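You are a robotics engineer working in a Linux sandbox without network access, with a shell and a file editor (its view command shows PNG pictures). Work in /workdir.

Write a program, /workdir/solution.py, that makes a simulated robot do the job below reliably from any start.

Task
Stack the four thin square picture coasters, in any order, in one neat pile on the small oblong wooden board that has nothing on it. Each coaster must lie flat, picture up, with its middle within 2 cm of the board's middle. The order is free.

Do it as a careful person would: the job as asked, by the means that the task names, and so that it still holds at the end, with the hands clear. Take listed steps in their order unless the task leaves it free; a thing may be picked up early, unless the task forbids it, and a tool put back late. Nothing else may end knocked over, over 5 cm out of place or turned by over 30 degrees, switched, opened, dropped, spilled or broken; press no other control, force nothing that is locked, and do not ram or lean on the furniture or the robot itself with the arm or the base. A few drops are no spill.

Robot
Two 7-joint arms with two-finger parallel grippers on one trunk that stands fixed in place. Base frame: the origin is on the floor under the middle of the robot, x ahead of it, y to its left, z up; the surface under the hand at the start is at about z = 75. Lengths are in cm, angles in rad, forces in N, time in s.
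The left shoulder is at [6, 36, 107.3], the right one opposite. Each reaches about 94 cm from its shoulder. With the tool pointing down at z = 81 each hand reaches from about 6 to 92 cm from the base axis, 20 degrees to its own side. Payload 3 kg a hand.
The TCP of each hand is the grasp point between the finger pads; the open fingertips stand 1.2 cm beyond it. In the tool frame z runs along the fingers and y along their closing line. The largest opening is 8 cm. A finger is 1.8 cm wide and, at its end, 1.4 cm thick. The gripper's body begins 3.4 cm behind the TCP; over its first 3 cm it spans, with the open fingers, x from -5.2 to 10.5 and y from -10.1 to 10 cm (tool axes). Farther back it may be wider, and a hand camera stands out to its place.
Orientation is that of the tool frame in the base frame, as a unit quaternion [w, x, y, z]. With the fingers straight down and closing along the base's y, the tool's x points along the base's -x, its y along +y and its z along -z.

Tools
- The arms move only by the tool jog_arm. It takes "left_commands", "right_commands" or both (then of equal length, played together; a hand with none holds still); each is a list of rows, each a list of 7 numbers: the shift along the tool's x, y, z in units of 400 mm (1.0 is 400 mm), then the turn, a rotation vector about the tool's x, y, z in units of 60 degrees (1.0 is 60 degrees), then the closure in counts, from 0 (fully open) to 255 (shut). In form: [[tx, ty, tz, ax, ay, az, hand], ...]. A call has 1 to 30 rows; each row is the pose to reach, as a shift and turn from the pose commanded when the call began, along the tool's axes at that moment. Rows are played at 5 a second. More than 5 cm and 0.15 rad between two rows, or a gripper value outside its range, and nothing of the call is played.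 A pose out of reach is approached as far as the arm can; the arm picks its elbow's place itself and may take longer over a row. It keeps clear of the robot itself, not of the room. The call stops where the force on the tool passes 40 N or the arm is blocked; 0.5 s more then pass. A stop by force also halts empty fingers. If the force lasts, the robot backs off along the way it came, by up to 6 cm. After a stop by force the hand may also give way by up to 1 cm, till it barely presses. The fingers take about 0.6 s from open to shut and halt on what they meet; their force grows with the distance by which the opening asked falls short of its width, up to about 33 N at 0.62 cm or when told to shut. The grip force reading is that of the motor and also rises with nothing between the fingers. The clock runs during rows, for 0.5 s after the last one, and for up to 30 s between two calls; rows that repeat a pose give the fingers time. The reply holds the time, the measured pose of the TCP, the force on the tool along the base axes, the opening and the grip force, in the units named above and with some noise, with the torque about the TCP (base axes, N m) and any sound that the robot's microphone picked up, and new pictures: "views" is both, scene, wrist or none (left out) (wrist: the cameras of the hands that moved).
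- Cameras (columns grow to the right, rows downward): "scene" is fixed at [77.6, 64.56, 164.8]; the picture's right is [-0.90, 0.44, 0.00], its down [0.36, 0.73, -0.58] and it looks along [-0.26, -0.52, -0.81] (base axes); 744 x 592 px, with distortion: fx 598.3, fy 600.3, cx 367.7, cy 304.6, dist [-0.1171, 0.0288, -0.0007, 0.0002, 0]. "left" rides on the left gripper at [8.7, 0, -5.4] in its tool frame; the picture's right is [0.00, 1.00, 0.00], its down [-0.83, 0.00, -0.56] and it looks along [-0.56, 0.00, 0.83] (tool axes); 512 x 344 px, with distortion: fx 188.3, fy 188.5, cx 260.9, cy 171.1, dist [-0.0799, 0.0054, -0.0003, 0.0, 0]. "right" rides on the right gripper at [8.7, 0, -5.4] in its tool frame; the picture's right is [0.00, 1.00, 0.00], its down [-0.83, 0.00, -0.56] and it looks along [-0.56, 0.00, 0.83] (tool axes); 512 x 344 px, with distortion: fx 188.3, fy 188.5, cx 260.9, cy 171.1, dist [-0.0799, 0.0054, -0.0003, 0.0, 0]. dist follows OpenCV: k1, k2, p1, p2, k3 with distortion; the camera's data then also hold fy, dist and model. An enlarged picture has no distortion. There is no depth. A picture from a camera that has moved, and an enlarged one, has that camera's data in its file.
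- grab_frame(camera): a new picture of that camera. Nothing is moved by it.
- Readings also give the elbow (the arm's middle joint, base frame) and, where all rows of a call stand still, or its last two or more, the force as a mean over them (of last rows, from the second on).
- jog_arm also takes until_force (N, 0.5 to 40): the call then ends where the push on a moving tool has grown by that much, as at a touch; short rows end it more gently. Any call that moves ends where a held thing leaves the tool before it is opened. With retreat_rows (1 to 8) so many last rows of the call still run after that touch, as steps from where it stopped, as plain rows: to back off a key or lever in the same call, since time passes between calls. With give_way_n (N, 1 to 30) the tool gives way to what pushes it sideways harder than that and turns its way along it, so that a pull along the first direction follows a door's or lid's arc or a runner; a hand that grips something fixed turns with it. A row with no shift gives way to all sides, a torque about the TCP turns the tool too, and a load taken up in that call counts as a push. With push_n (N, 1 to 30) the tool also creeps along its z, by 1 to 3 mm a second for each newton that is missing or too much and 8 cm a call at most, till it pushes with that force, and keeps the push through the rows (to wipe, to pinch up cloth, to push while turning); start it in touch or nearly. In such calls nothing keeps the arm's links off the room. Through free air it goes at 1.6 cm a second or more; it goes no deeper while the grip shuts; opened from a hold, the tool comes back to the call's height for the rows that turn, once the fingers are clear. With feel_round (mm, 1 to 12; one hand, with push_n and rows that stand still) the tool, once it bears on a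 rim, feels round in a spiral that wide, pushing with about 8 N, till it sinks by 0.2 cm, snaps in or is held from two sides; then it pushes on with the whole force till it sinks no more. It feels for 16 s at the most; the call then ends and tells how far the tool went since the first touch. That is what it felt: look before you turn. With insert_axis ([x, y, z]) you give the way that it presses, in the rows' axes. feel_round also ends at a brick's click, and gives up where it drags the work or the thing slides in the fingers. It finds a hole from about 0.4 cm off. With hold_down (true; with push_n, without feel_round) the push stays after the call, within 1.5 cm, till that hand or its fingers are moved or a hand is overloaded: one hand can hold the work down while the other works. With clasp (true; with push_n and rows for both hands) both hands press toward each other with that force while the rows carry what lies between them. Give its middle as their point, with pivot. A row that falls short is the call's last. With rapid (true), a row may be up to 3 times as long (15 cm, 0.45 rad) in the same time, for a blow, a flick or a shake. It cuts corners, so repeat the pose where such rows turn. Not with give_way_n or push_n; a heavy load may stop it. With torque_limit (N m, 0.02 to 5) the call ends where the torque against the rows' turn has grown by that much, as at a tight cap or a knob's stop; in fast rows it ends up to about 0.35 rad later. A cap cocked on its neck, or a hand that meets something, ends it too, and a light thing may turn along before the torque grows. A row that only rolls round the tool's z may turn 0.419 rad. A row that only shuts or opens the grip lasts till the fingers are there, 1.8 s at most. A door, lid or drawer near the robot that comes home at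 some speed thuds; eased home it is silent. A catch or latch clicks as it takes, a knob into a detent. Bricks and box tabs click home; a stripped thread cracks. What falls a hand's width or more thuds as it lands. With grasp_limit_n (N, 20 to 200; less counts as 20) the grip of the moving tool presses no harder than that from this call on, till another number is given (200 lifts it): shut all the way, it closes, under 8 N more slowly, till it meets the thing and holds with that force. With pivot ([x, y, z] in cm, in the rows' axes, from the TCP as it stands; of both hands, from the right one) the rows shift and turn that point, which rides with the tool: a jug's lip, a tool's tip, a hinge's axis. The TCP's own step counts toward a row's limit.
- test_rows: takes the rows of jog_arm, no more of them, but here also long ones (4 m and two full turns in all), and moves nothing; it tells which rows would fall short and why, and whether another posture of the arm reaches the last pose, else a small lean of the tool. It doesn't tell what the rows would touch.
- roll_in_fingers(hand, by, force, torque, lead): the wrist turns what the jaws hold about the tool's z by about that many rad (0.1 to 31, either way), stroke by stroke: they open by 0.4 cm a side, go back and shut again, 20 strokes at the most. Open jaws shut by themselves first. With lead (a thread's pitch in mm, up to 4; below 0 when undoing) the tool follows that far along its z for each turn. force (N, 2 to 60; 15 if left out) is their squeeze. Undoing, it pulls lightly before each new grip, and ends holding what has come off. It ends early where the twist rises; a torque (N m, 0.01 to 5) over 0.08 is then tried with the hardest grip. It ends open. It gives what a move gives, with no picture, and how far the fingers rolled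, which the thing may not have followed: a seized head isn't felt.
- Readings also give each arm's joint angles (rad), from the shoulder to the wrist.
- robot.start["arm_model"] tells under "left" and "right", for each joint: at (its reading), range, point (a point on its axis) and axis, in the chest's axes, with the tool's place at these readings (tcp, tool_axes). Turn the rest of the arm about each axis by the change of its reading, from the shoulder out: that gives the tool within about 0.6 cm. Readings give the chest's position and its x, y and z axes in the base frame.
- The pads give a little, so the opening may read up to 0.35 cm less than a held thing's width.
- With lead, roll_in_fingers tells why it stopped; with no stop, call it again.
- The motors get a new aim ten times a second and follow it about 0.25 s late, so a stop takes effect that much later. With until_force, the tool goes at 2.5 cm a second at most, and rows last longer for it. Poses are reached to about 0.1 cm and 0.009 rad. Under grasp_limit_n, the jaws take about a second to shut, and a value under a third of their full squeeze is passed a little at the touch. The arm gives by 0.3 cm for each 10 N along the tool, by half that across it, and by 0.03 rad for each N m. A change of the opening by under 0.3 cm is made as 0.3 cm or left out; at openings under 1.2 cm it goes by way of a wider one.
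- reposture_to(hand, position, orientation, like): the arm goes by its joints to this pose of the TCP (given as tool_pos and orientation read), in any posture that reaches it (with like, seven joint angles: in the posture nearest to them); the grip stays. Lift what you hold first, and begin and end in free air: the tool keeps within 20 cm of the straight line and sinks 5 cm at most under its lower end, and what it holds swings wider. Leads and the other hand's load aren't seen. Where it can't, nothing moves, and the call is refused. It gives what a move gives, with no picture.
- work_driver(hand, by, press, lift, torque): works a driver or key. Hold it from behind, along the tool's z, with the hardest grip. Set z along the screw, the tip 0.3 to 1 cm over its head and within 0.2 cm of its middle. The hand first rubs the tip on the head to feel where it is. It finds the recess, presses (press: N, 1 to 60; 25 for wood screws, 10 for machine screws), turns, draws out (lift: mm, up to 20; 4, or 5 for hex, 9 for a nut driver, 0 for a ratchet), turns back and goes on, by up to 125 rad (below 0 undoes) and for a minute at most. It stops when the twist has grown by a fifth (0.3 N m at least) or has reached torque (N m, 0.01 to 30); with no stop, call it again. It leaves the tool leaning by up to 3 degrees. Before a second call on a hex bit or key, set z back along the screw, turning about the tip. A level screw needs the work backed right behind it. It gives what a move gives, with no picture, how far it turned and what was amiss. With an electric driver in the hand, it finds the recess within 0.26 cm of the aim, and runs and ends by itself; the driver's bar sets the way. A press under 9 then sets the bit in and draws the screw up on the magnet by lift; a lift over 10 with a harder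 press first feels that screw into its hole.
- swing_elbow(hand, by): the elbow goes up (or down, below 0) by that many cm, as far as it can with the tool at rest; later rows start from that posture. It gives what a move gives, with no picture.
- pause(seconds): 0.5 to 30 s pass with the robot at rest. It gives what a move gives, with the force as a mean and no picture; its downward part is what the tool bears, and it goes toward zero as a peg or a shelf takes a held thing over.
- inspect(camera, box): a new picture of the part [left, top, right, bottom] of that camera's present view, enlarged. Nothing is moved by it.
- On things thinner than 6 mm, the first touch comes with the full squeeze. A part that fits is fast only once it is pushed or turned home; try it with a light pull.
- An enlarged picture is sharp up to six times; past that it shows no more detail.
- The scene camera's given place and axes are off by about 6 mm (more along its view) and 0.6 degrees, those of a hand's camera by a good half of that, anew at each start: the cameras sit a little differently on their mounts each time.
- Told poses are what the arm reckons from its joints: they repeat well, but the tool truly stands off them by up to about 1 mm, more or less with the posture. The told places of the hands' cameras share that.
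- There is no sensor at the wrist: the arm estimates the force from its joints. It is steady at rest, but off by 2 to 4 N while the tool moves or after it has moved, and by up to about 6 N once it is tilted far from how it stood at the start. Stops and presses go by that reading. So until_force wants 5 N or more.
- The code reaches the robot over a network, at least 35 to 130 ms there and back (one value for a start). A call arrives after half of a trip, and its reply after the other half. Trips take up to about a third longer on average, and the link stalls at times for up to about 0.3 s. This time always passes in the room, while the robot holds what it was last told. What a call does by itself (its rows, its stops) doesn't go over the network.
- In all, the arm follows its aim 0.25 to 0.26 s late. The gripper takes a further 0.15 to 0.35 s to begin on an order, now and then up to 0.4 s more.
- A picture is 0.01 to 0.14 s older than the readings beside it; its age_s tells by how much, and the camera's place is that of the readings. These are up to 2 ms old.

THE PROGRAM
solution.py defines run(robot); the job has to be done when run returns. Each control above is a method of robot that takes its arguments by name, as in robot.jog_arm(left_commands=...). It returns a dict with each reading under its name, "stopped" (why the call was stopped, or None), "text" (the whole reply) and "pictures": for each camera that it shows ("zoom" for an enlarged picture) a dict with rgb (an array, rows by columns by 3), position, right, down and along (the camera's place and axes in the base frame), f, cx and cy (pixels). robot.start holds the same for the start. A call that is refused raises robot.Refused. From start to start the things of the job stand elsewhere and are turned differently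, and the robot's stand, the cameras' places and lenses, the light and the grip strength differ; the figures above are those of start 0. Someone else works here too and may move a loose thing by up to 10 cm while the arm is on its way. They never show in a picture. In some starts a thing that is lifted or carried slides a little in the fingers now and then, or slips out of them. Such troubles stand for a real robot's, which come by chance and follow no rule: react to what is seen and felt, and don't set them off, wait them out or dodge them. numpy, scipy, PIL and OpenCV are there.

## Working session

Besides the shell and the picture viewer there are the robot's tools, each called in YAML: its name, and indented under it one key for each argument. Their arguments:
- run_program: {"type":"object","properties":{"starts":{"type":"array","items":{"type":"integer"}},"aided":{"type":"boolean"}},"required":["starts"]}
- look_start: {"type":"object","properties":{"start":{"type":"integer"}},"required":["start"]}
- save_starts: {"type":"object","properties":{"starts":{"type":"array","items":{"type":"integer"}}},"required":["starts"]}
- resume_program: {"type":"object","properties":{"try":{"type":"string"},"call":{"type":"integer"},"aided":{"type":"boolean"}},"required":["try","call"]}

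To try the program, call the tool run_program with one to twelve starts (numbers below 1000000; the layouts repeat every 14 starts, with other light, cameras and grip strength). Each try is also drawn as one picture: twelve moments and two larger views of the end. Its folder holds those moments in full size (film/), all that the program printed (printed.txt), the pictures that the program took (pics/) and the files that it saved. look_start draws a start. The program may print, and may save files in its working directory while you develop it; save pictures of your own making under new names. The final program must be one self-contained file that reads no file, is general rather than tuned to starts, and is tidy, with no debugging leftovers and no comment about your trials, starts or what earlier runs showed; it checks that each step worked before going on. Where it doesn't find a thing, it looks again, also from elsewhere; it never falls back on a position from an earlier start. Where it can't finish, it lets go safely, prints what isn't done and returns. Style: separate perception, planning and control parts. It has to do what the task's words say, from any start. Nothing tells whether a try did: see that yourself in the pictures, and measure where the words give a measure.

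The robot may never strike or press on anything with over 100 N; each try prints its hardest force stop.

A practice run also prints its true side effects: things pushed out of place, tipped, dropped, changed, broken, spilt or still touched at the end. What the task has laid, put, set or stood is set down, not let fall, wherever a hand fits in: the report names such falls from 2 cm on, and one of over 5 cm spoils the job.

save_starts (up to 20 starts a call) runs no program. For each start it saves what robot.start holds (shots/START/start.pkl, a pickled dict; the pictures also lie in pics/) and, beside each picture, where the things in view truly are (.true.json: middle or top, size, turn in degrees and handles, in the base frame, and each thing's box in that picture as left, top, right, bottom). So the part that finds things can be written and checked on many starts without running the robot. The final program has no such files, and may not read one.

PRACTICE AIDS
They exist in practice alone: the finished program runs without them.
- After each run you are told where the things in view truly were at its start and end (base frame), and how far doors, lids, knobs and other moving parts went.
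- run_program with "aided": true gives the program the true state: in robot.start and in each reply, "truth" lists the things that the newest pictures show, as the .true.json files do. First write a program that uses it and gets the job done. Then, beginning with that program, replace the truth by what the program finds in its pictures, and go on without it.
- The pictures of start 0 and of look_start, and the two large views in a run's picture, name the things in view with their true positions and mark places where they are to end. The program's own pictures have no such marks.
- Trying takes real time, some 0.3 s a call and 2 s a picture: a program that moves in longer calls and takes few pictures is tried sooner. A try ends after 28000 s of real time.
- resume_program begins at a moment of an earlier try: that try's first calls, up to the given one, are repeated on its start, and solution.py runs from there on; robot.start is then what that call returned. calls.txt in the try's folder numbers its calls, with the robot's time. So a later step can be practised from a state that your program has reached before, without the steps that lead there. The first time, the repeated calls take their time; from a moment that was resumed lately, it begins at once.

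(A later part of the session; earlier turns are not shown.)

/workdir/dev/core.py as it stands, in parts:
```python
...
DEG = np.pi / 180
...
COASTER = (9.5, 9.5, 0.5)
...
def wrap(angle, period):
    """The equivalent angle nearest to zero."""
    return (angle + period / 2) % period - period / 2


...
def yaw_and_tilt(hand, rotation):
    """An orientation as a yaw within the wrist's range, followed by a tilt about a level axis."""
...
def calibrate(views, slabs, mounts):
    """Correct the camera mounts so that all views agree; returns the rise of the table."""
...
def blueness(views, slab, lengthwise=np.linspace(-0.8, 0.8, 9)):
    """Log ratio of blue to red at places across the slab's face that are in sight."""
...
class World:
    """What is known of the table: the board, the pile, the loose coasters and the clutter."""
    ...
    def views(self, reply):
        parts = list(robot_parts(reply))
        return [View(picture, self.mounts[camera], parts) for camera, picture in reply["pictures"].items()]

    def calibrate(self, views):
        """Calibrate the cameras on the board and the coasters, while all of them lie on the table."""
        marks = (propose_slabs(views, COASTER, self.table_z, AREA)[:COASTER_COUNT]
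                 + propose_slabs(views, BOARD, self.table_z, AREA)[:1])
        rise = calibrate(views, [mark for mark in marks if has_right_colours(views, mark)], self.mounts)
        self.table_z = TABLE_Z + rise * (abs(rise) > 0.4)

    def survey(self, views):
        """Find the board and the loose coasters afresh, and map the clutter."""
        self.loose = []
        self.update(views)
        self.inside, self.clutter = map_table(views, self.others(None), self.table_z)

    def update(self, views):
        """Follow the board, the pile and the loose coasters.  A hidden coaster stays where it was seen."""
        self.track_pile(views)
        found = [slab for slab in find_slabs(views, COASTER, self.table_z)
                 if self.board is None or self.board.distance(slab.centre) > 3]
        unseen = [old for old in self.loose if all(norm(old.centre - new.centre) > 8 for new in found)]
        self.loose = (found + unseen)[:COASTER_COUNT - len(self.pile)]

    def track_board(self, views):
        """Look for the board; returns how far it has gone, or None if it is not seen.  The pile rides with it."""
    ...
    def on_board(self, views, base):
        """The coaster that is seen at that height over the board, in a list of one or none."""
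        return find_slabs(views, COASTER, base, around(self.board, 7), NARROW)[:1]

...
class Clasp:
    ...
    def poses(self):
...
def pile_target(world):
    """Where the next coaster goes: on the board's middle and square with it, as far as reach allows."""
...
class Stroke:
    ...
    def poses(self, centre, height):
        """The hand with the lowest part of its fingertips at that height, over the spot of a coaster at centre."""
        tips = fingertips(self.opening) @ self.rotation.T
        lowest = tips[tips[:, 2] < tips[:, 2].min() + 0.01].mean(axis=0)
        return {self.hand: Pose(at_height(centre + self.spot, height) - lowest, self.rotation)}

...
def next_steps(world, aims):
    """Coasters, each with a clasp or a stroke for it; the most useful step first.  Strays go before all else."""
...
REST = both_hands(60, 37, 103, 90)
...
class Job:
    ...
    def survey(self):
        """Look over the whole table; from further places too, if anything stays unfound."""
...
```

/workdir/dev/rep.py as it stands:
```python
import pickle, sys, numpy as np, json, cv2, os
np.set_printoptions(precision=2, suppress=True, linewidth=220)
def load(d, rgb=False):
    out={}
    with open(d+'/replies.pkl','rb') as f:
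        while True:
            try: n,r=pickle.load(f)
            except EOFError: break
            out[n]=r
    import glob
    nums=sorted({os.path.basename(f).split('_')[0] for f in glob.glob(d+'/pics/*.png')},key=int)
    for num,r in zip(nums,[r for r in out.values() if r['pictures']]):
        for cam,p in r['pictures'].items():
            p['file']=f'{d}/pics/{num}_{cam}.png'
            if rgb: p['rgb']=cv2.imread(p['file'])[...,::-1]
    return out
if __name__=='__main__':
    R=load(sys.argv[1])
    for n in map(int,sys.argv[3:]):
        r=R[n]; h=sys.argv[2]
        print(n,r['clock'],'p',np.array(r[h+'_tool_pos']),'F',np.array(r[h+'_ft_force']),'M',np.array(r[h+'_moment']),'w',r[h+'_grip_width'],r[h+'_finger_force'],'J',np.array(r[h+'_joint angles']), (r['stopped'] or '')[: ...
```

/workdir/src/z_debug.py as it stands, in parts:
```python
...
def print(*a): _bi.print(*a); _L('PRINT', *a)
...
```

```bash
cd /workdir && cat > dev/t4.py <<'EOF'
import sys,time,pickle,os; sys.path.insert(0,'dev')
from core import *
from fake import *
np.set_printoptions(precision=1,suppress=True,linewidth=200)
def worlds(): return pickle.load(open('dev/worlds.pkl','rb'))
def simulate(w,P=print):
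    aims=dict(REST)
    for it in range(30):
        if not w.loose: return True
        t0=time.time(); target=pile_target(w)
        got=next(next_steps(w,aims),None)
        if not got: P('  STUCK',target is not None,[c.centre for c in w.loose]); return False
        c,s=got
        if isinstance(s,Clasp):
            P('  clasp',c.centre,round(s.yaw/DEG),'lean',round(s.lean/DEG),s.back); w.loose.remove(c); w.pile.append(target); aims=dict(REST); continue
        P('  push' if s.opening else '  DRAG',c.centre,s.hand[0],yaw_and_tilt(s.hand,s.rotation)/DEG,'shift',s.shift,'%.1fs'%(time.time()-t0))
        c.centre=c.centre+s.shift*0.98; aims=dict(REST); aims.update(s.poses(c.centre,86))
    return False
if __name__=='__main__':
    for k,w in sorted(worlds().items()):
        print('L',k,w.board.centre,w.missing); simulate(w)
EOF
python3 dev/t4.py
```

```text
L 0 [59.2  4.6] 0
  clasp [ 56.5 -13.6] -28 lean 0 1.4
  DRAG [ 79.8 -17.6] r [135.  -14.1 -14.1] shift [-7.  5.] 1.7s
  clasp [ 73.  -12.7] -3 lean 10 3.0
  DRAG [71.6 29.8] l [-75.   29.    7.8] shift [-8. -5.] 1.3s
  clasp [63.8 24.9] -18 lean 0 3.0
  push [54.6 44.6] l [-99.5   0.   -0. ] shift [  0. -19.] 0.4s
  clasp [54.6 25.9] -10 lean 0 1.4
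L 1 [82.4 -5.9] 0
  clasp [53.8 -1.6] -5 lean 20 3.6
  push [56.  20.3] l [-76.5   0.   -0. ] shift [ 2. -5.] 0.9s
  clasp [57.9 15.4] -13 lean 20 3.6
  DRAG [ 80.2 -24.6] r [120.  -17.3 -10. ] shift [-10.   5.] 1.3s
  clasp [ 70.4 -19.7] -20 lean 20 3.6
  push [ 47.9 -16.5] r [52.7  0.  -0. ] shift [10.  8.] 0.3s
  clasp [57.7 -8.7] -21 lean 20 3.6
L 3 [57.8  7.3] 0
  clasp [62.3 -9.3] 20 lean 0 1.4
  clasp [78.5  6.1] -4 lean 10 3.0
  push [ 60.9 -36.3] r [111.6   0.   -0. ] shift [ 0. 11.] 0.8s
  clasp [ 60.9 -25.5] 22 lean 0 3.0
  DRAG [61.7 45. ] l [-90.  20.   0.] shift [  0. -16.] 1.1s
  push [61.7 29.4] l [-94.6   0.   -0. ] shift [-1. -4.] 0.4s
  clasp [60.7 25.4] 19 lean 10 3.0
L 4 [79.6 -6.7] 0
  push [46.5  1.4] r [ 2.2  0.  -0. ] shift [6. 2.] 1.0s
  clasp [52.3  3.4] -10 lean 15 3.4
  push [ 45.3 -11. ] r [38.8  0.  -0. ] shift [8. 7.] 0.8s
  clasp [53.2 -4.2] -1 lean 15 3.4
  DRAG [ 61.  -26.3] r [ 90. -20.   0.] shift [-2.  9.] 1.2s
  clasp [ 59.  -17.5] 3 lean 15 3.4
  DRAG [40.9 26.9] l [-90.  20.   0.] shift [13.8 -8.1] 1.1s
  push [54.4 18.9] l [-6.9  0.  -0. ] shift [ 4. -1.] 0.4s
  clasp [58.3 17.9] -7 lean 15 3.4
L 5 [59.3 -1.4] 0
  clasp [52.2 18.6] -8 lean 0 1.4
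  clasp [ 63.3 -27.4] -22 lean 15 3.4
  DRAG [ 86.6 -17.7] r [150. -15. -26.] shift [-15.8   2.5] 1.3s
  clasp [ 71.1 -15.3] -13 lean 10 3.0
  DRAG [87.2  6.1] l [-195.    -7.8  -29. ] shift [-14.3   7.2] 1.2s
  clasp [73.2 13.1] 27 lean 15 3.4
L 6 [52.  2.] 0
  push [ 46.8 -29.7] r [61.3  0.  -0. ] shift [10.  8.] 1.6s
  clasp [ 56.6 -21.8] -28 lean 0 1.4
  push [52.  40.8] l [-105.2    0.    -0. ] shift [  0. -15.] 1.2s
  clasp [52.  26.1] -15 lean 0 1.4
  DRAG [88.2 20.2] l [-180.    0.  -30.] shift [-11.7 -11. ] 1.5s
  push [76.8  9.4] l [-136.2    0.    -0. ] shift [-5. -7.] 0.8s
  clasp [71.9  2.6] 44 lean 10 3.0
  DRAG [ 63.5 -41.3] r [135.  -14.1 -14.1] shift [-7.  9.] 1.2s
  push [ 56.7 -32.5] r [80.8  0.  -0. ] shift [-1.  7.] 0.4s
  clasp [ 55.7 -25.6] -10 lean 0 1.4
L 8 [83.7  3.7] 0
  clasp [ 66.8 -14.7] -21 lean 20 3.6
  push [47.8 22.3] l [-5.9  0.  -0. ] shift [7. 0.] 0.9s
  clasp [54.7 22.3] -38 lean 20 3.6
  push [45.4 38.1] l [-49.6   0.   -0. ] shift [ 18. -14.] 0.6s
  clasp [63.1 24.4] 41 lean 20 3.6
  push [ 41.7 -41.7] r [59.4  0.  -0. ] shift [14.2 26.4] 0.4s
  clasp [ 55.6 -15.8] 20 lean 20 3.6
L 9 [85.   0.1] 0
  clasp [64.1 -1.7] 4 lean 20 3.6
  push [48.3 22.4] l [-14.   0.  -0.] shift [8. 0.] 0.9s
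  clasp [56.2 22.4] -31 lean 20 3.6
  DRAG [ 83.6 -28.1] r [150.  -10.  -17.3] shift [-10.3  12.2] 1.2s
  clasp [ 73.5 -16.2] 11 lean 20 3.6
  DRAG [ 60.7 -43.6] r [150.  -10.  -17.3] shift [-3.5 15.6] 1.0s
  push [ 57.3 -28.3] r [105.2   0.   -0. ] shift [0. 3.] 0.3s
  clasp [ 57.3 -25.3] 29 lean 20 3.6
L 10 [52.6 12.9] 0
  clasp [ 64.6 -12.2] -12 lean 0 1.4
  DRAG [79.8 12.9] l [-150.    10.   -17.3] shift [-8. -9.] 1.7s
  clasp [71.9  4. ] 42 lean 10 3.0
  DRAG [ 80.2 -14.9] r [165.   -5.2 -19.3] shift [-3. 10.] 1.3s
  clasp [77.2 -5.1] -4 lean 10 3.0
  push [51.2 36.3] l [-65.3   0.   -0. ] shift [ 10. -12.] 0.3s
  clasp [61.  24.5] 25 lean 10 3.0
L 11 [59.2 11.2] 0
  clasp [54.  -9.7] 10 lean 0 1.4
  push [68.9 -9. ] r [151.1   0.   -0. ] shift [-3.  2.] 0.8s
  clasp [65.9 -7. ] 6 lean 0 1.4
  DRAG [91.3 29.2] l [-165.     7.8  -29. ] shift [ -7.3 -14.2] 1.1s
  DRAG [84.1 15.3] l [-165.     7.8  -29. ] shift [ -6.8 -14.5] 1.2s
  clasp [77.4  1.1] 30 lean 15 3.4
  push [46.1 43.4] l [-18.7   0.   -0. ] shift [ 22. -18.] 0.3s
  push [67.7 25.8] l [-60.7   0.   -0. ] shift [ 10. -17.] 0.3s
  clasp [77.5  9.1] -14 lean 10 3.0
L 12 [65.8 -0.4] 0
  clasp [ 60.  -17.2] -11 lean 0 1.4
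  push [66.3 20.3] l [50.9  0.  -0. ] shift [-2. -2.] 0.7s
  clasp [64.4 18.3] -38 lean 0 1.4
  push [46.2 17.8] l [-15.2   0.   -0. ] shift [4. 0.] 0.6s
  clasp [50.2 17.8] -15 lean 0 1.4
  push [ 50.4 -32.5] r [103.5   0.   -0. ] shift [1. 7.] 0.4s
  clasp [ 51.4 -25.6] 17 lean 0 1.4
L 13 [71.1 11.9] 0
  DRAG [ 63.1 -28.7] r [ 90. -20.   0.] shift [0. 3.] 1.9s
  clasp [ 63.1 -25.7] 8 lean 10 3.0
  DRAG [ 65.5 -42. ] r [105.  -19.3  -5.2] shift [-2.9 15.7] 1.6s
  clasp [ 62.6 -26.6] -22 lean 15 3.4
  push [52.3 47.7] l [-78.4   0.   -0. ] shift [  5. -22.] 0.7s
  clasp [57.2 26.2] -31 lean 0 3.0
  DRAG [89.4 32.8] l [-150.   15.  -26.] shift [-15.5  -3.9] 1.1s
  push [74.2 29. ] l [-184.8    0.    -0. ] shift [-18.  -4.] 0.4s
  clasp [56.6 25.1] -5 lean 0 3.0
```

```bash
cd /workdir && cat > dev/t5.py <<'EOF'
import sys; sys.path.insert(0,'/workdir/dev')
from rep import *
from core import *
import re
def F(x): return 'None' if x is None else '(%.2f %.2f) %5.1f s%.2f'%(*x.centre,wrap(x.yaw/DEG,90 if x.size==COASTER else 180),x.score)
for s in map(int,sys.argv[1:]):
    d='/workdir/runs/010_start%d'%s
    R=load(d,True); w=World()
    V=sum([w.views(R[n]) for n in (0,1,3,4)],[]); w.calibrate(V); w.survey(V); b0=w.board
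    print('start',s,'board',F(w.board))
    log=open(d+'/log.txt').read()
    k=0
    for m in re.finditer(r'\[ *(\d+) [ \d.]+\]   carry \[(.*?)\] (\S+) (\S+) both ->',log):
        n=int(m[1]); out=[]
        for tag in 'CLR':
            V=w.views(R[n]); w.board=b0; r=w.track_board(V); b=blueness(V,w.board,(-0.88, -0.76, 0.76, 0.88))
            out+=[tag,r and F(w.board),np.percentile(b,[15,50,85])]+([F(x) for x in w.on_board(V,76.2+.5*k)] if tag!='C' else [])
            n=min(j for j in list(R)+[999] if j>n and (j==999 or R[j]['pictures']))
        print(*out); k+=1
EOF
python3 dev/t5.py 0 13 5 8
```

```text
start 0 board (59.24 4.54) -77.5 s0.99
C 0.0 [-0.93 -0.83 -0.75] L 0.0 [-0.74 -0.68 -0.63] (59.22 4.51)  13.5 s0.76 R 0.0 [-0.52 -0.48 -0.45] (59.82 0.17)  12.6 s0.66
C 0.0 [-0.93 -0.79 -0.69] L 0.0 [-0.74 -0.68 -0.65] (59.88 4.83)  10.3 s0.98 R 0.0 [-0.57 -0.49 -0.45] (59.98 4.45)  11.4 s0.85
C 0.0 [-0.98 -0.84 -0.72] L 0.0 [-0.78 -0.71 -0.68] (59.40 4.85)  11.3 s0.98 R 0.0 [-0.63 -0.49 -0.4 ] (59.49 4.79)  13.2 s0.83
C None [-1.01 -0.83  0.31] L None [-0.79 -0.7   0.24] (59.58 5.16)  13.5 s0.78 R None [-0.63  0.    0.14] (59.73 5.07)  14.3 s0.83
start 13 board (71.20 11.96)  -0.4 s0.99
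C 0.0 [-0.76 -0.64 -0.6 ] L 0.0 [-0.68 -0.63 -0.6 ] (66.71 11.93)  -0.4 s0.67 R 0.0 [-0.66 -0.63 -0.6 ] (71.18 12.07)   1.1 s0.97
C 0.0 [-0.76 -0.65 -0.61] L 0.0 [-0.68 -0.63 -0.6 ] (71.30 11.73)   0.0 s0.94 R 0.0 [-0.67 -0.64 -0.6 ] (71.30 11.85)   0.7 s0.88
C 0.0 [-0.77 -0.65 -0.59] L 0.0 [-0.7  -0.63 -0.61] (71.23 11.35)  -0.7 s0.86 R 0.0 [-0.68 -0.64 -0.61] (71.28 11.20)   1.7 s0.89
C 0.0 [-0.76 -0.65 -0.51] L 0.0 [-0.68 -0.63 -0.61] (71.12 11.18)  -0.1 s0.81 R 0.0 [-0.69 -0.65 -0.62] (71.33 11.22)   1.0 s0.95
start 5 board (59.35 -1.53)  16.2 s0.99
C 0.0 [-0.68 -0.63 -0.52] L 0.0 [-0.66 -0.62 -0.59] (59.32 -1.59)  15.3 s0.88 R 0.0 [-0.62 -0.57 -0.54] (59.16 -1.59)  16.0 s0.97
C 0.0 [-0.63 -0.56 -0.47] L 0.0 [-0.69 -0.63 -0.59] (59.27 -1.54)  17.4 s0.98 R 0.0 [-0.63 -0.58 -0.55] (59.16 -1.57)  17.2 s0.90
C 0.0 [-0.6  -0.52 -0.4 ] L 0.0 [-0.68 -0.63 -0.61] (59.53 -1.81)  16.0 s0.94 R 0.0 [-0.64 -0.6  -0.55] (59.49 -1.59)  16.3 s0.92
C 0.0 [-0.62 -0.52 -0.41] L 0.0 [-0.69 -0.64 -0.61] (59.40 -1.52)  16.9 s0.98 R 0.0 [-0.64 -0.6  -0.3 ] (59.38 -1.61)  16.5 s0.92
start 8 board (83.82 3.67) -36.8 s0.95
C None [-0.93 -0.69 -0.52] L None [-0.96 -0.8  -0.61] (83.88 3.47) -36.0 s0.95 R None [-1.16 -1.02 -0.54] (83.94 3.53) -36.4 s0.98
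C None [-0.91 -0.63 -0.34] L None [-0.96 -0.82 -0.62] (83.71 3.22) -37.8 s0.97 R None [-1.19 -1.02 -0.54] (83.97 3.29) -39.4 s0.95
C None [-0.9  -0.63 -0.22] L None [-0.99 -0.84 -0.63] (83.72 3.18) -37.9 s0.92 R None [-1.2  -1.04 -0.55] (83.81 3.31) -37.1 s0.98
```

```bash
cd /workdir && ls . src dev runs && wc -l src/* && cat src/a_geom.py src/b_see.py
```

```text
.:
__pycache__
dev
my
pics
runs
shots
solution.py
src
src_v1
start0

dev:
anamap.py
build.sh
caps.py
core.py
e1.py
e2.py
e3.py
e4.py
e5.py
e6.py
e7.py
e8.py
e9.py
fake.py
ik.py
lib0.py
mont.py
rep.py
sol_010.py
t1.py
t2.py
t3.py
t4.py
t5.py
t6.py
topv.py
worlds.pkl

runs:
002_start0
003_start4
004_start8
005_start12
005_start7
005_start8
006_start1
006_start11
006_start13
006_start15
006_start19
006_start20
006_start22
006_start23
006_start36
006_start5
006_start6
006_start9
007_start28
007_start29
007_start31
007_start32
007_start33
007_start34
007_start37
007_start38
007_start39
007_start40
007_start41
007_start50
008_start0
008_start1
008_start2
008_start3
009_start0
009_start1
009_start2
009_start3
010_start0
010_start13
010_start5
010_start8
011_start22
011_start36
011_start8
012_start22
012_start36
012_start50
012_start8
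013_start22
013_start36
013_start50
013_start8

src:
a_geom.py
b_see.py
c_map.py
d_plan.py
e_ctl.py
f_job.py
z_debug.py
  123 src/a_geom.py
  245 src/b_see.py
  137 src/c_map.py
  321 src/d_plan.py
  204 src/e_ctl.py
  186 src/f_job.py
   58 src/z_debug.py
 1274 total
"""Stack the four picture coasters in one pile on the empty wooden board.

A coaster is wider than a gripper opens, so it is lifted between the shut
fingers of both hands.  One that lies where only a single hand can get at it is
first pushed or dragged across the table by that hand.

Lengths are in cm and angles in rad, in the robot's base frame.
"""
from collections import Counter, namedtuple
from dataclasses import dataclass, replace
from itertools import product

import cv2
import numpy as np
from scipy import ndimage
from scipy.optimize import least_squares
from scipy.spatial.transform import Rotation
from scipy.stats import siegelslopes

# =============================================================================
# Geometry
# =============================================================================

DEG = np.pi / 180
UP = np.array([0.0, 0.0, 1.0])
SIDES = {"left": 1, "right": -1}
TABLE_Z = 75.0
COASTER = (9.5, 9.5, 0.5)
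BOARD = (19.0, 11.0, 1.2)
COASTER_COUNT = 4
WRIST_BEHIND_TCP = 20.7
WRIST_OFFSET = 8.8

Pose = namedtuple("Pose", "position rotation")


def turn(vector):
    """Rotation matrix of a rotation vector."""
    return Rotation.from_rotvec(vector).as_matrix()


def turn_between(first, second):
    """Rotation vector from one orientation to another, in the axes of the first."""
    return Rotation.from_matrix(first.T @ second).as_rotvec()


def pointing_down(yaw):
    """Tool orientation with the fingers straight down."""
    return turn(yaw * UP) @ np.diag([-1.0, 1.0, -1.0])


def wrap(angle, period):
    """The equivalent angle nearest to zero."""
    return (angle + period / 2) % period - period / 2


def at_height(xy, z):
    """Points (..., 2) of the plane as points (..., 3) at height z."""
    xy = np.asarray(xy, float)
    return np.stack(np.broadcast_arrays(xy[..., 0], xy[..., 1], z), axis=-1)


def lattice(*axes):
    """All combinations of the given coordinates, as an array of points."""
    return np.stack(np.meshgrid(*axes, indexing="ij"), axis=-1).astype(float)


def norm(vectors):
    return np.linalg.norm(vectors, axis=-1)


@dataclass(eq=False)
class Slab:
    """A flat box that lies level, with its underside at the height base."""

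    size: tuple
    centre: np.ndarray
    yaw: float
    base: float
    score: float = 0.0

    @property
    def top(self):
        return self.base + self.size[2]

    @property
    def axes(self):
        return turn(self.yaw * UP)[:2, :2].T

    def points(self, local):
        """Places on the slab, from coordinates that run from -1 to 1 across it."""
        return self.centre + (np.asarray(local) * self.size[:2] / 2) @ self.axes

    def outline(self, count):
        """Points (4, count, 2) along the four sides, and the normals (4, 1, 2)."""
        normals = np.array([[1, 0], [0, 1], [-1, 0], [0, -1]])[:, None]
        along = np.linspace(-0.85, 0.85, count)[:, None] * normals[..., ::-1]
        return self.points(normals + along), normals @ self.axes

    def distance(self, xy):
        """How far points lie outside the outline; below zero inside it."""
        beyond = np.abs((xy - self.centre) @ self.axes.T) - np.array(self.size[:2]) / 2
        return norm(np.maximum(beyond, 0)) + np.minimum(beyond.max(axis=-1), 0)


def tool_pose(reply, hand):
    w, x, y, z = reply[hand + "_orientation"]
    return Pose(np.array(reply[hand + "_tool_pos"], float), Rotation.from_quat([x, y, z, w]).as_matrix())


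def shoulder(hand):
    return np.array([6.0, 36.0 * SIDES[hand], 107.3])


def yaw_and_tilt(hand, rotation):
    """An orientation as a yaw within the wrist's range, followed by a tilt about a level axis."""
    axis = np.cross(-UP, rotation[:, 2])
    tilt = axis / max(norm(axis), 1e-9) * np.arcsin(min(norm(axis), 1))
    level = turn(-tilt) @ rotation
    middle = -50 * DEG * SIDES[hand]
    return np.array([middle + wrap(np.arctan2(-level[1, 0], -level[0, 0]) - middle, 2 * np.pi), *tilt[:2]])


# =============================================================================
# Perception
# =============================================================================

AREA = np.array([[26.0, -66.0], [106.0, 66.0]])
COLOUR_AXES = np.array([[0.2, -1.0, -0.5], [0.2, 0.0, 1.0], [0.2, 1.0, -0.5]], np.float32)
EDGE_CELL = 0.3
EDGE_SLOPE = 0.25
SURE_SCORE = 0.58
PILE_TOLERANCE = 1.6
# How far from the expected outline edges are sought, round by round; on the pile they lie close together.
WIDE, NARROW = (1.0, 0.7), (0.5, 0.4)
# Share of a slab's thickness at which a side that faces the camera shows its edge.
FLANK = {COASTER: 0.5, BOARD: 0.2}


def robot_parts(reply):
    """Point sets whose convex hulls cover the arms, hands and fingers."""
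    ball = lattice(*[(-1, -0.4, 0.4, 1)] * 3).reshape(-1, 3)
    ball /= norm(ball)[:, None]
    for hand in SIDES:
        position, rotation = tool_pose(reply, hand)
        gap = reply[hand + "_grip_width"] / 2
        shapes = [lattice((-2.6, 2.6), np.linspace(-10.6, 10.6, 9), (-11, -3.4)),
                  lattice((-5.4, 0), (-3, 3), (-9, -3.4))]
        for side in (1, -1):
            tip = lattice((-1.1, 1.1), (gap - 0.4, gap + 1.9), (1.6,))
            root = lattice((-1.4, 1.4), (gap - 0.4, gap + 3.2), (-3.7, -2))
            shapes.append(np.concatenate([tip, root], axis=2) * [1, side, 1])
        for shape in shapes:
            yield position + shape.reshape(-1, 3) @ rotation.T
        axis, elbow = rotation[:, 2], np.array(reply[hand + "_elbow"], float)
        flange = position - WRIST_BEHIND_TCP * axis
        across = np.cross(np.cross(axis, elbow - flange), axis)
        wrist = flange + WRIST_OFFSET * across / norm(across)
        for start, end, radius in ((flange + 7 * axis, flange - 4 * axis, 5.5), (flange, wrist, 6.5),
                                   (wrist, elbow, 8.5), (elbow, shoulder(hand), 9.0)):
            yield np.concatenate([start + radius * ball, end + radius * ball])


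class View:
    """One picture with its camera.  mount is that camera's shared shift and turn."""

    def __init__(self, picture, mount, parts):
        self.mount = mount
        self.told_position = np.array(picture["position"], float)
        self.told_axes = np.array([picture[key] for key in ("right", "down", "along")], float)
        self.focal = np.array([picture["f"], picture.get("fy", picture["f"])])
        self.middle = np.array([picture["cx"], picture["cy"]])
        self.distortion = picture.get("dist", (0, 0, 0, 0, 0))
        self.rgb = cv2.GaussianBlur(np.asarray(picture["rgb"], np.float32), (0, 0), 0.7)
        self.colour = np.log(self.rgb + 15) @ COLOUR_AXES
        self.unhidden = np.ones(self.rgb.shape[:2], np.float32)
        for part in parts:
            ahead = part[self.rays(part)[:, 2] > 0.5]
            if len(ahead) > 2:
                cv2.fillConvexPoly(self.unhidden, cv2.convexHull(self.pixels(ahead).astype(np.int32)), 0)

    @property
    def position(self):
        return self.told_position + self.mount[:3] @ self.told_axes

    @property
    def axes(self):
        return turn(self.mount[3:]) @ self.told_axes

    def rays(self, points):
        return (points - self.position) @ self.axes.T

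    def pixels(self, points):
        rays = self.rays(points)
        depth = np.maximum(rays[..., 2], 0.3 * norm(rays[..., :2]) + 1e-6)
        x, y = rays[..., 0] / depth, rays[..., 1] / depth
        k1, k2, p1, p2, k3 = self.distortion
        r2 = np.minimum(x * x + y * y, 4.5)
        radial = 1 + r2 * (k1 + r2 * (k2 + r2 * k3))
        bent = np.stack([x * radial + 2 * p1 * x * y + p2 * (r2 + 2 * x * x),
                         y * radial + 2 * p2 * x * y + p1 * (r2 + 2 * y * y)], axis=-1)
        return bent * self.focal + self.middle

    def sample(self, image, points):
        """The image's values at points of the room, and which of them are in sight."""
        shape = points.shape[:-1]
        pixels = self.pixels(points).reshape(-1, shape[-1], 2).astype(np.float32)
        values = cv2.remap(image, pixels, None, cv2.INTER_LINEAR, borderMode=cv2.BORDER_REPLICATE)
        seen = cv2.remap(self.unhidden, pixels, None, cv2.INTER_LINEAR) > 0.99
        return values.reshape(shape + image.shape[2:]), seen.reshape(shape)

    def grain(self, points):
        """The length that one pixel covers on a level surface."""
        offset = self.position - points
        distance = norm(offset)
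        return distance / self.focal[0] * np.sqrt(distance / np.maximum(offset[..., 2], 0.1))


def edge_field(views, points):
    """Colour edges on a level grid, as complex numbers at twice their direction."""
    total, weights = 0, 1e-6
    for view in views:
        colour, seen = view.sample(view.colour, points)
        slope_x, slope_y = np.gradient(cv2.GaussianBlur(colour, (0, 0), 0.8), EDGE_CELL, axis=(0, 1))
        field = ((slope_x + 1j * slope_y) ** 2).sum(axis=-1)
        weight = seen / (view.grain(points) ** 2 + 0.04) ** 2
        total = total + weight * field / (np.abs(field) + EDGE_SLOPE ** 2)
        weights = weights + weight
    return (total / weights).astype(np.complex64)


def propose_slabs(views, size, base, area):
    """The places in an area where edges best form a rectangle of that size."""
    pad = int(np.hypot(*size[:2]) / 2 / EDGE_CELL) + 1
    grid = lattice(*[np.arange(low - pad * EDGE_CELL, high + pad * EDGE_CELL, EDGE_CELL)
                     for low, high in area.T])
    field = edge_field(views, at_height(grid, base + 0.7 * size[2]))
    grid = grid[pad:-pad, pad:-pad]
    rows, columns = grid.shape[:2]
    yaws = np.arange(0, 90 if size[0] == size[1] else 180, 5) * DEG
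    scores = []
    for yaw in yaws:
        aligned = (field * np.exp(-2j * yaw)).real.astype(np.float32)
        cells = np.rint(Slab(size, np.zeros(2), yaw, base).outline(10)[0] / EDGE_CELL).astype(int) + pad
        sides = np.array([(-1) ** k * sum(aligned[i:i + rows, j:j + columns] for i, j in side) / len(side)
                          for k, side in enumerate(cells)])
        scores.append(0.7 * sides.mean(axis=0) + 0.3 * sides.min(axis=0))
    best, which = np.max(scores, axis=0), np.argmax(scores, axis=0)
    peaks = np.argwhere((best == ndimage.maximum_filter(best, 11)) & (best > 0.2))
    slabs = [Slab(size, grid[i, j], yaws[which[i, j]], base, best[i, j]) for i, j in peaks]
    return sorted(slabs, key=lambda slab: -slab.score)[:8]


EdgePoints = namedtuple("EdgePoints", "view rays side height spread sharp")


def trace_edges(view, slab, reach):
    """Look for the slab's outline in one view, up to reach from where it is expected."""
    points, normals = slab.outline(12)
    eye = view.position - at_height(points, slab.top)
    flank = slab.size[2] * np.maximum((eye[..., :2] * normals).sum(axis=-1), 0) / eye[..., 2]
    height = slab.size[2] * np.where(flank > 0, FLANK[slab.size], 1.0)
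    steps = np.linspace(-reach, reach, 41)
    lines = at_height(points[:, :, None] + steps[:, None] * normals[:, :, None], slab.base + height[..., None])
    colour, seen = view.sample(view.colour, lines)
    step = steps[1] - steps[0]
    slope = norm(ndimage.gaussian_filter1d(colour, 0.08 / step, axis=2, order=1, mode="nearest")) / step
    peak = np.argmax(slope * np.exp(-0.5 * (steps / reach) ** 2), axis=2)
    side, place = np.nonzero(seen.all(axis=2))
    found = side, place, peak[side, place]
    spread = 0.05 + 0.4 * view.grain(lines[found]) + 0.4 * flank[side, place]
    return EdgePoints(view, view.rays(lines[found]), side, height[side, place], spread, slope[found] > EDGE_SLOPE)


def misfit(edges, slab):
    """How far traced points lie off the slab's outline, in units of their spread."""
    directions, eye = edges.rays @ edges.view.axes, edges.view.position
    xy = eye[:2] + directions[:, :2] * ((slab.base + edges.height - eye[2]) / directions[:, 2])[:, None]
    normals = np.concatenate([slab.axes, -slab.axes])[edges.side]
    half = np.array(slab.size)[edges.side % 2] / 2
    return (((xy - slab.centre) * normals).sum(axis=1) - half) / edges.spread * edges.sharp


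def moved(slab, change):
    return replace(slab, centre=slab.centre + change[:2], yaw=slab.yaw + change[2])


def fit_slab(views, slab, reaches=WIDE):
    """Settle a slab on the edges near it; its score is the share of outline confirmed."""
    for reach in reaches:
        traces = [trace_edges(view, slab, reach) for view in views]

        def residuals(change):
            return np.concatenate([misfit(edges, moved(slab, change)) for edges in traces] + [change * [1, 1, 5]])

        slab = moved(slab, least_squares(residuals, np.zeros(3), loss="cauchy", x_scale=[1, 1, 0.2]).x)
    agrees = np.concatenate([edges.sharp & (np.abs(misfit(edges, slab)) < 1.3) for edges in traces])
    weights = np.concatenate([1 / edges.spread for edges in traces])
    return replace(slab, score=(agrees @ weights) / (weights.sum() + 10))


def calibrate(views, slabs, mounts):
    """Correct the camera mounts so that all views agree; returns the rise of the table."""
    play = np.concatenate([np.repeat([0.6, 0.6 * DEG], 3) * (1 if name == "scene" else 0.6) for name in mounts])
    rise = 0.0
    for reach in (1.6, 0.8):
        pairs = [(k, view, fit_slab([view], slab, (reach, 0.7)))
                 for view in views for k, slab in enumerate(slabs)]
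        traces = [(k, trace_edges(view, fitted, 0.6)) for k, view, fitted in pairs if fitted.score > 0.6]

        def apply(values):
            for mount, value in zip(mounts.values(), values[:len(play)].reshape(-1, 6)):
                mount[:] = value
            changes = values[len(play):-1].reshape(-1, 3)
            return [replace(moved(slab, change), base=TABLE_Z + values[-1]) for slab, change in zip(slabs, changes)]

        def residuals(values):
            trial = apply(values)
            errors = np.concatenate([misfit(edges, trial[k]) for k, edges in traces] + [[0.0]])
            return np.concatenate([0.5 * errors / (1 + errors ** 2) ** 0.35, values[:len(play)] / play,
                                   [values[-1] / 0.2]])

        first = np.concatenate([*mounts.values(), np.zeros(3 * len(slabs)), [rise]])
        values = least_squares(residuals, first, x_scale="jac", max_nfev=12, ftol=1e-3).x
        slabs, rise = apply(values), values[-1]
    return rise


def blueness(views, slab, lengthwise=np.linspace(-0.8, 0.8, 9)):
    """Log ratio of blue to red at places across the slab's face that are in sight."""
    points = at_height(slab.points(lattice(lengthwise, np.linspace(-0.8, 0.8, 9))), slab.top)
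    total, weights = 0, 0
    for view in views:
        colour, seen = view.sample(view.colour, points)
        weight = seen / view.grain(points) ** 3
        total, weights = total + weight * colour[..., 1], weights + weight
    return total[weights > 0] / weights[weights > 0]


def has_right_colours(views, slab):
    """A coaster's picture is much bluer than wood; the ends of the board are pale wood."""
    if slab.size == COASTER:
        values = blueness(views, slab)
        return len(values) > 9 and np.percentile(values, 70) > -0.3
    values = blueness(views, slab, (-0.88, -0.76, 0.76, 0.88))
    return len(values) > 9 and -1.0 < np.median(values) < -0.3 and np.ptp(np.percentile(values, [15, 85])) < 0.35


def confirm(views, slab, reaches=WIDE):
    """The slab, measured anew, if it is seen about where it was; else None."""
    fitted = fit_slab(views, slab, reaches)
    return fitted if fitted.score > SURE_SCORE and has_right_colours(views, fitted) else None


def find_slabs(views, size, base, area=AREA, reaches=WIDE):
    """All slabs of one kind in an area, the clearest first."""
    confirmed = filter(None, (confirm(views, slab, reaches) for slab in propose_slabs(views, size, base, area)))
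    slabs = []
    for slab in sorted(confirmed, key=lambda slab: -slab.score):
        if all(norm(slab.centre - other.centre) > 0.7 * size[1] for other in slabs):
            slabs.append(slab)
    return slabs


def around(slab, distance):
    return slab.centre + [[-distance], [distance]]
```

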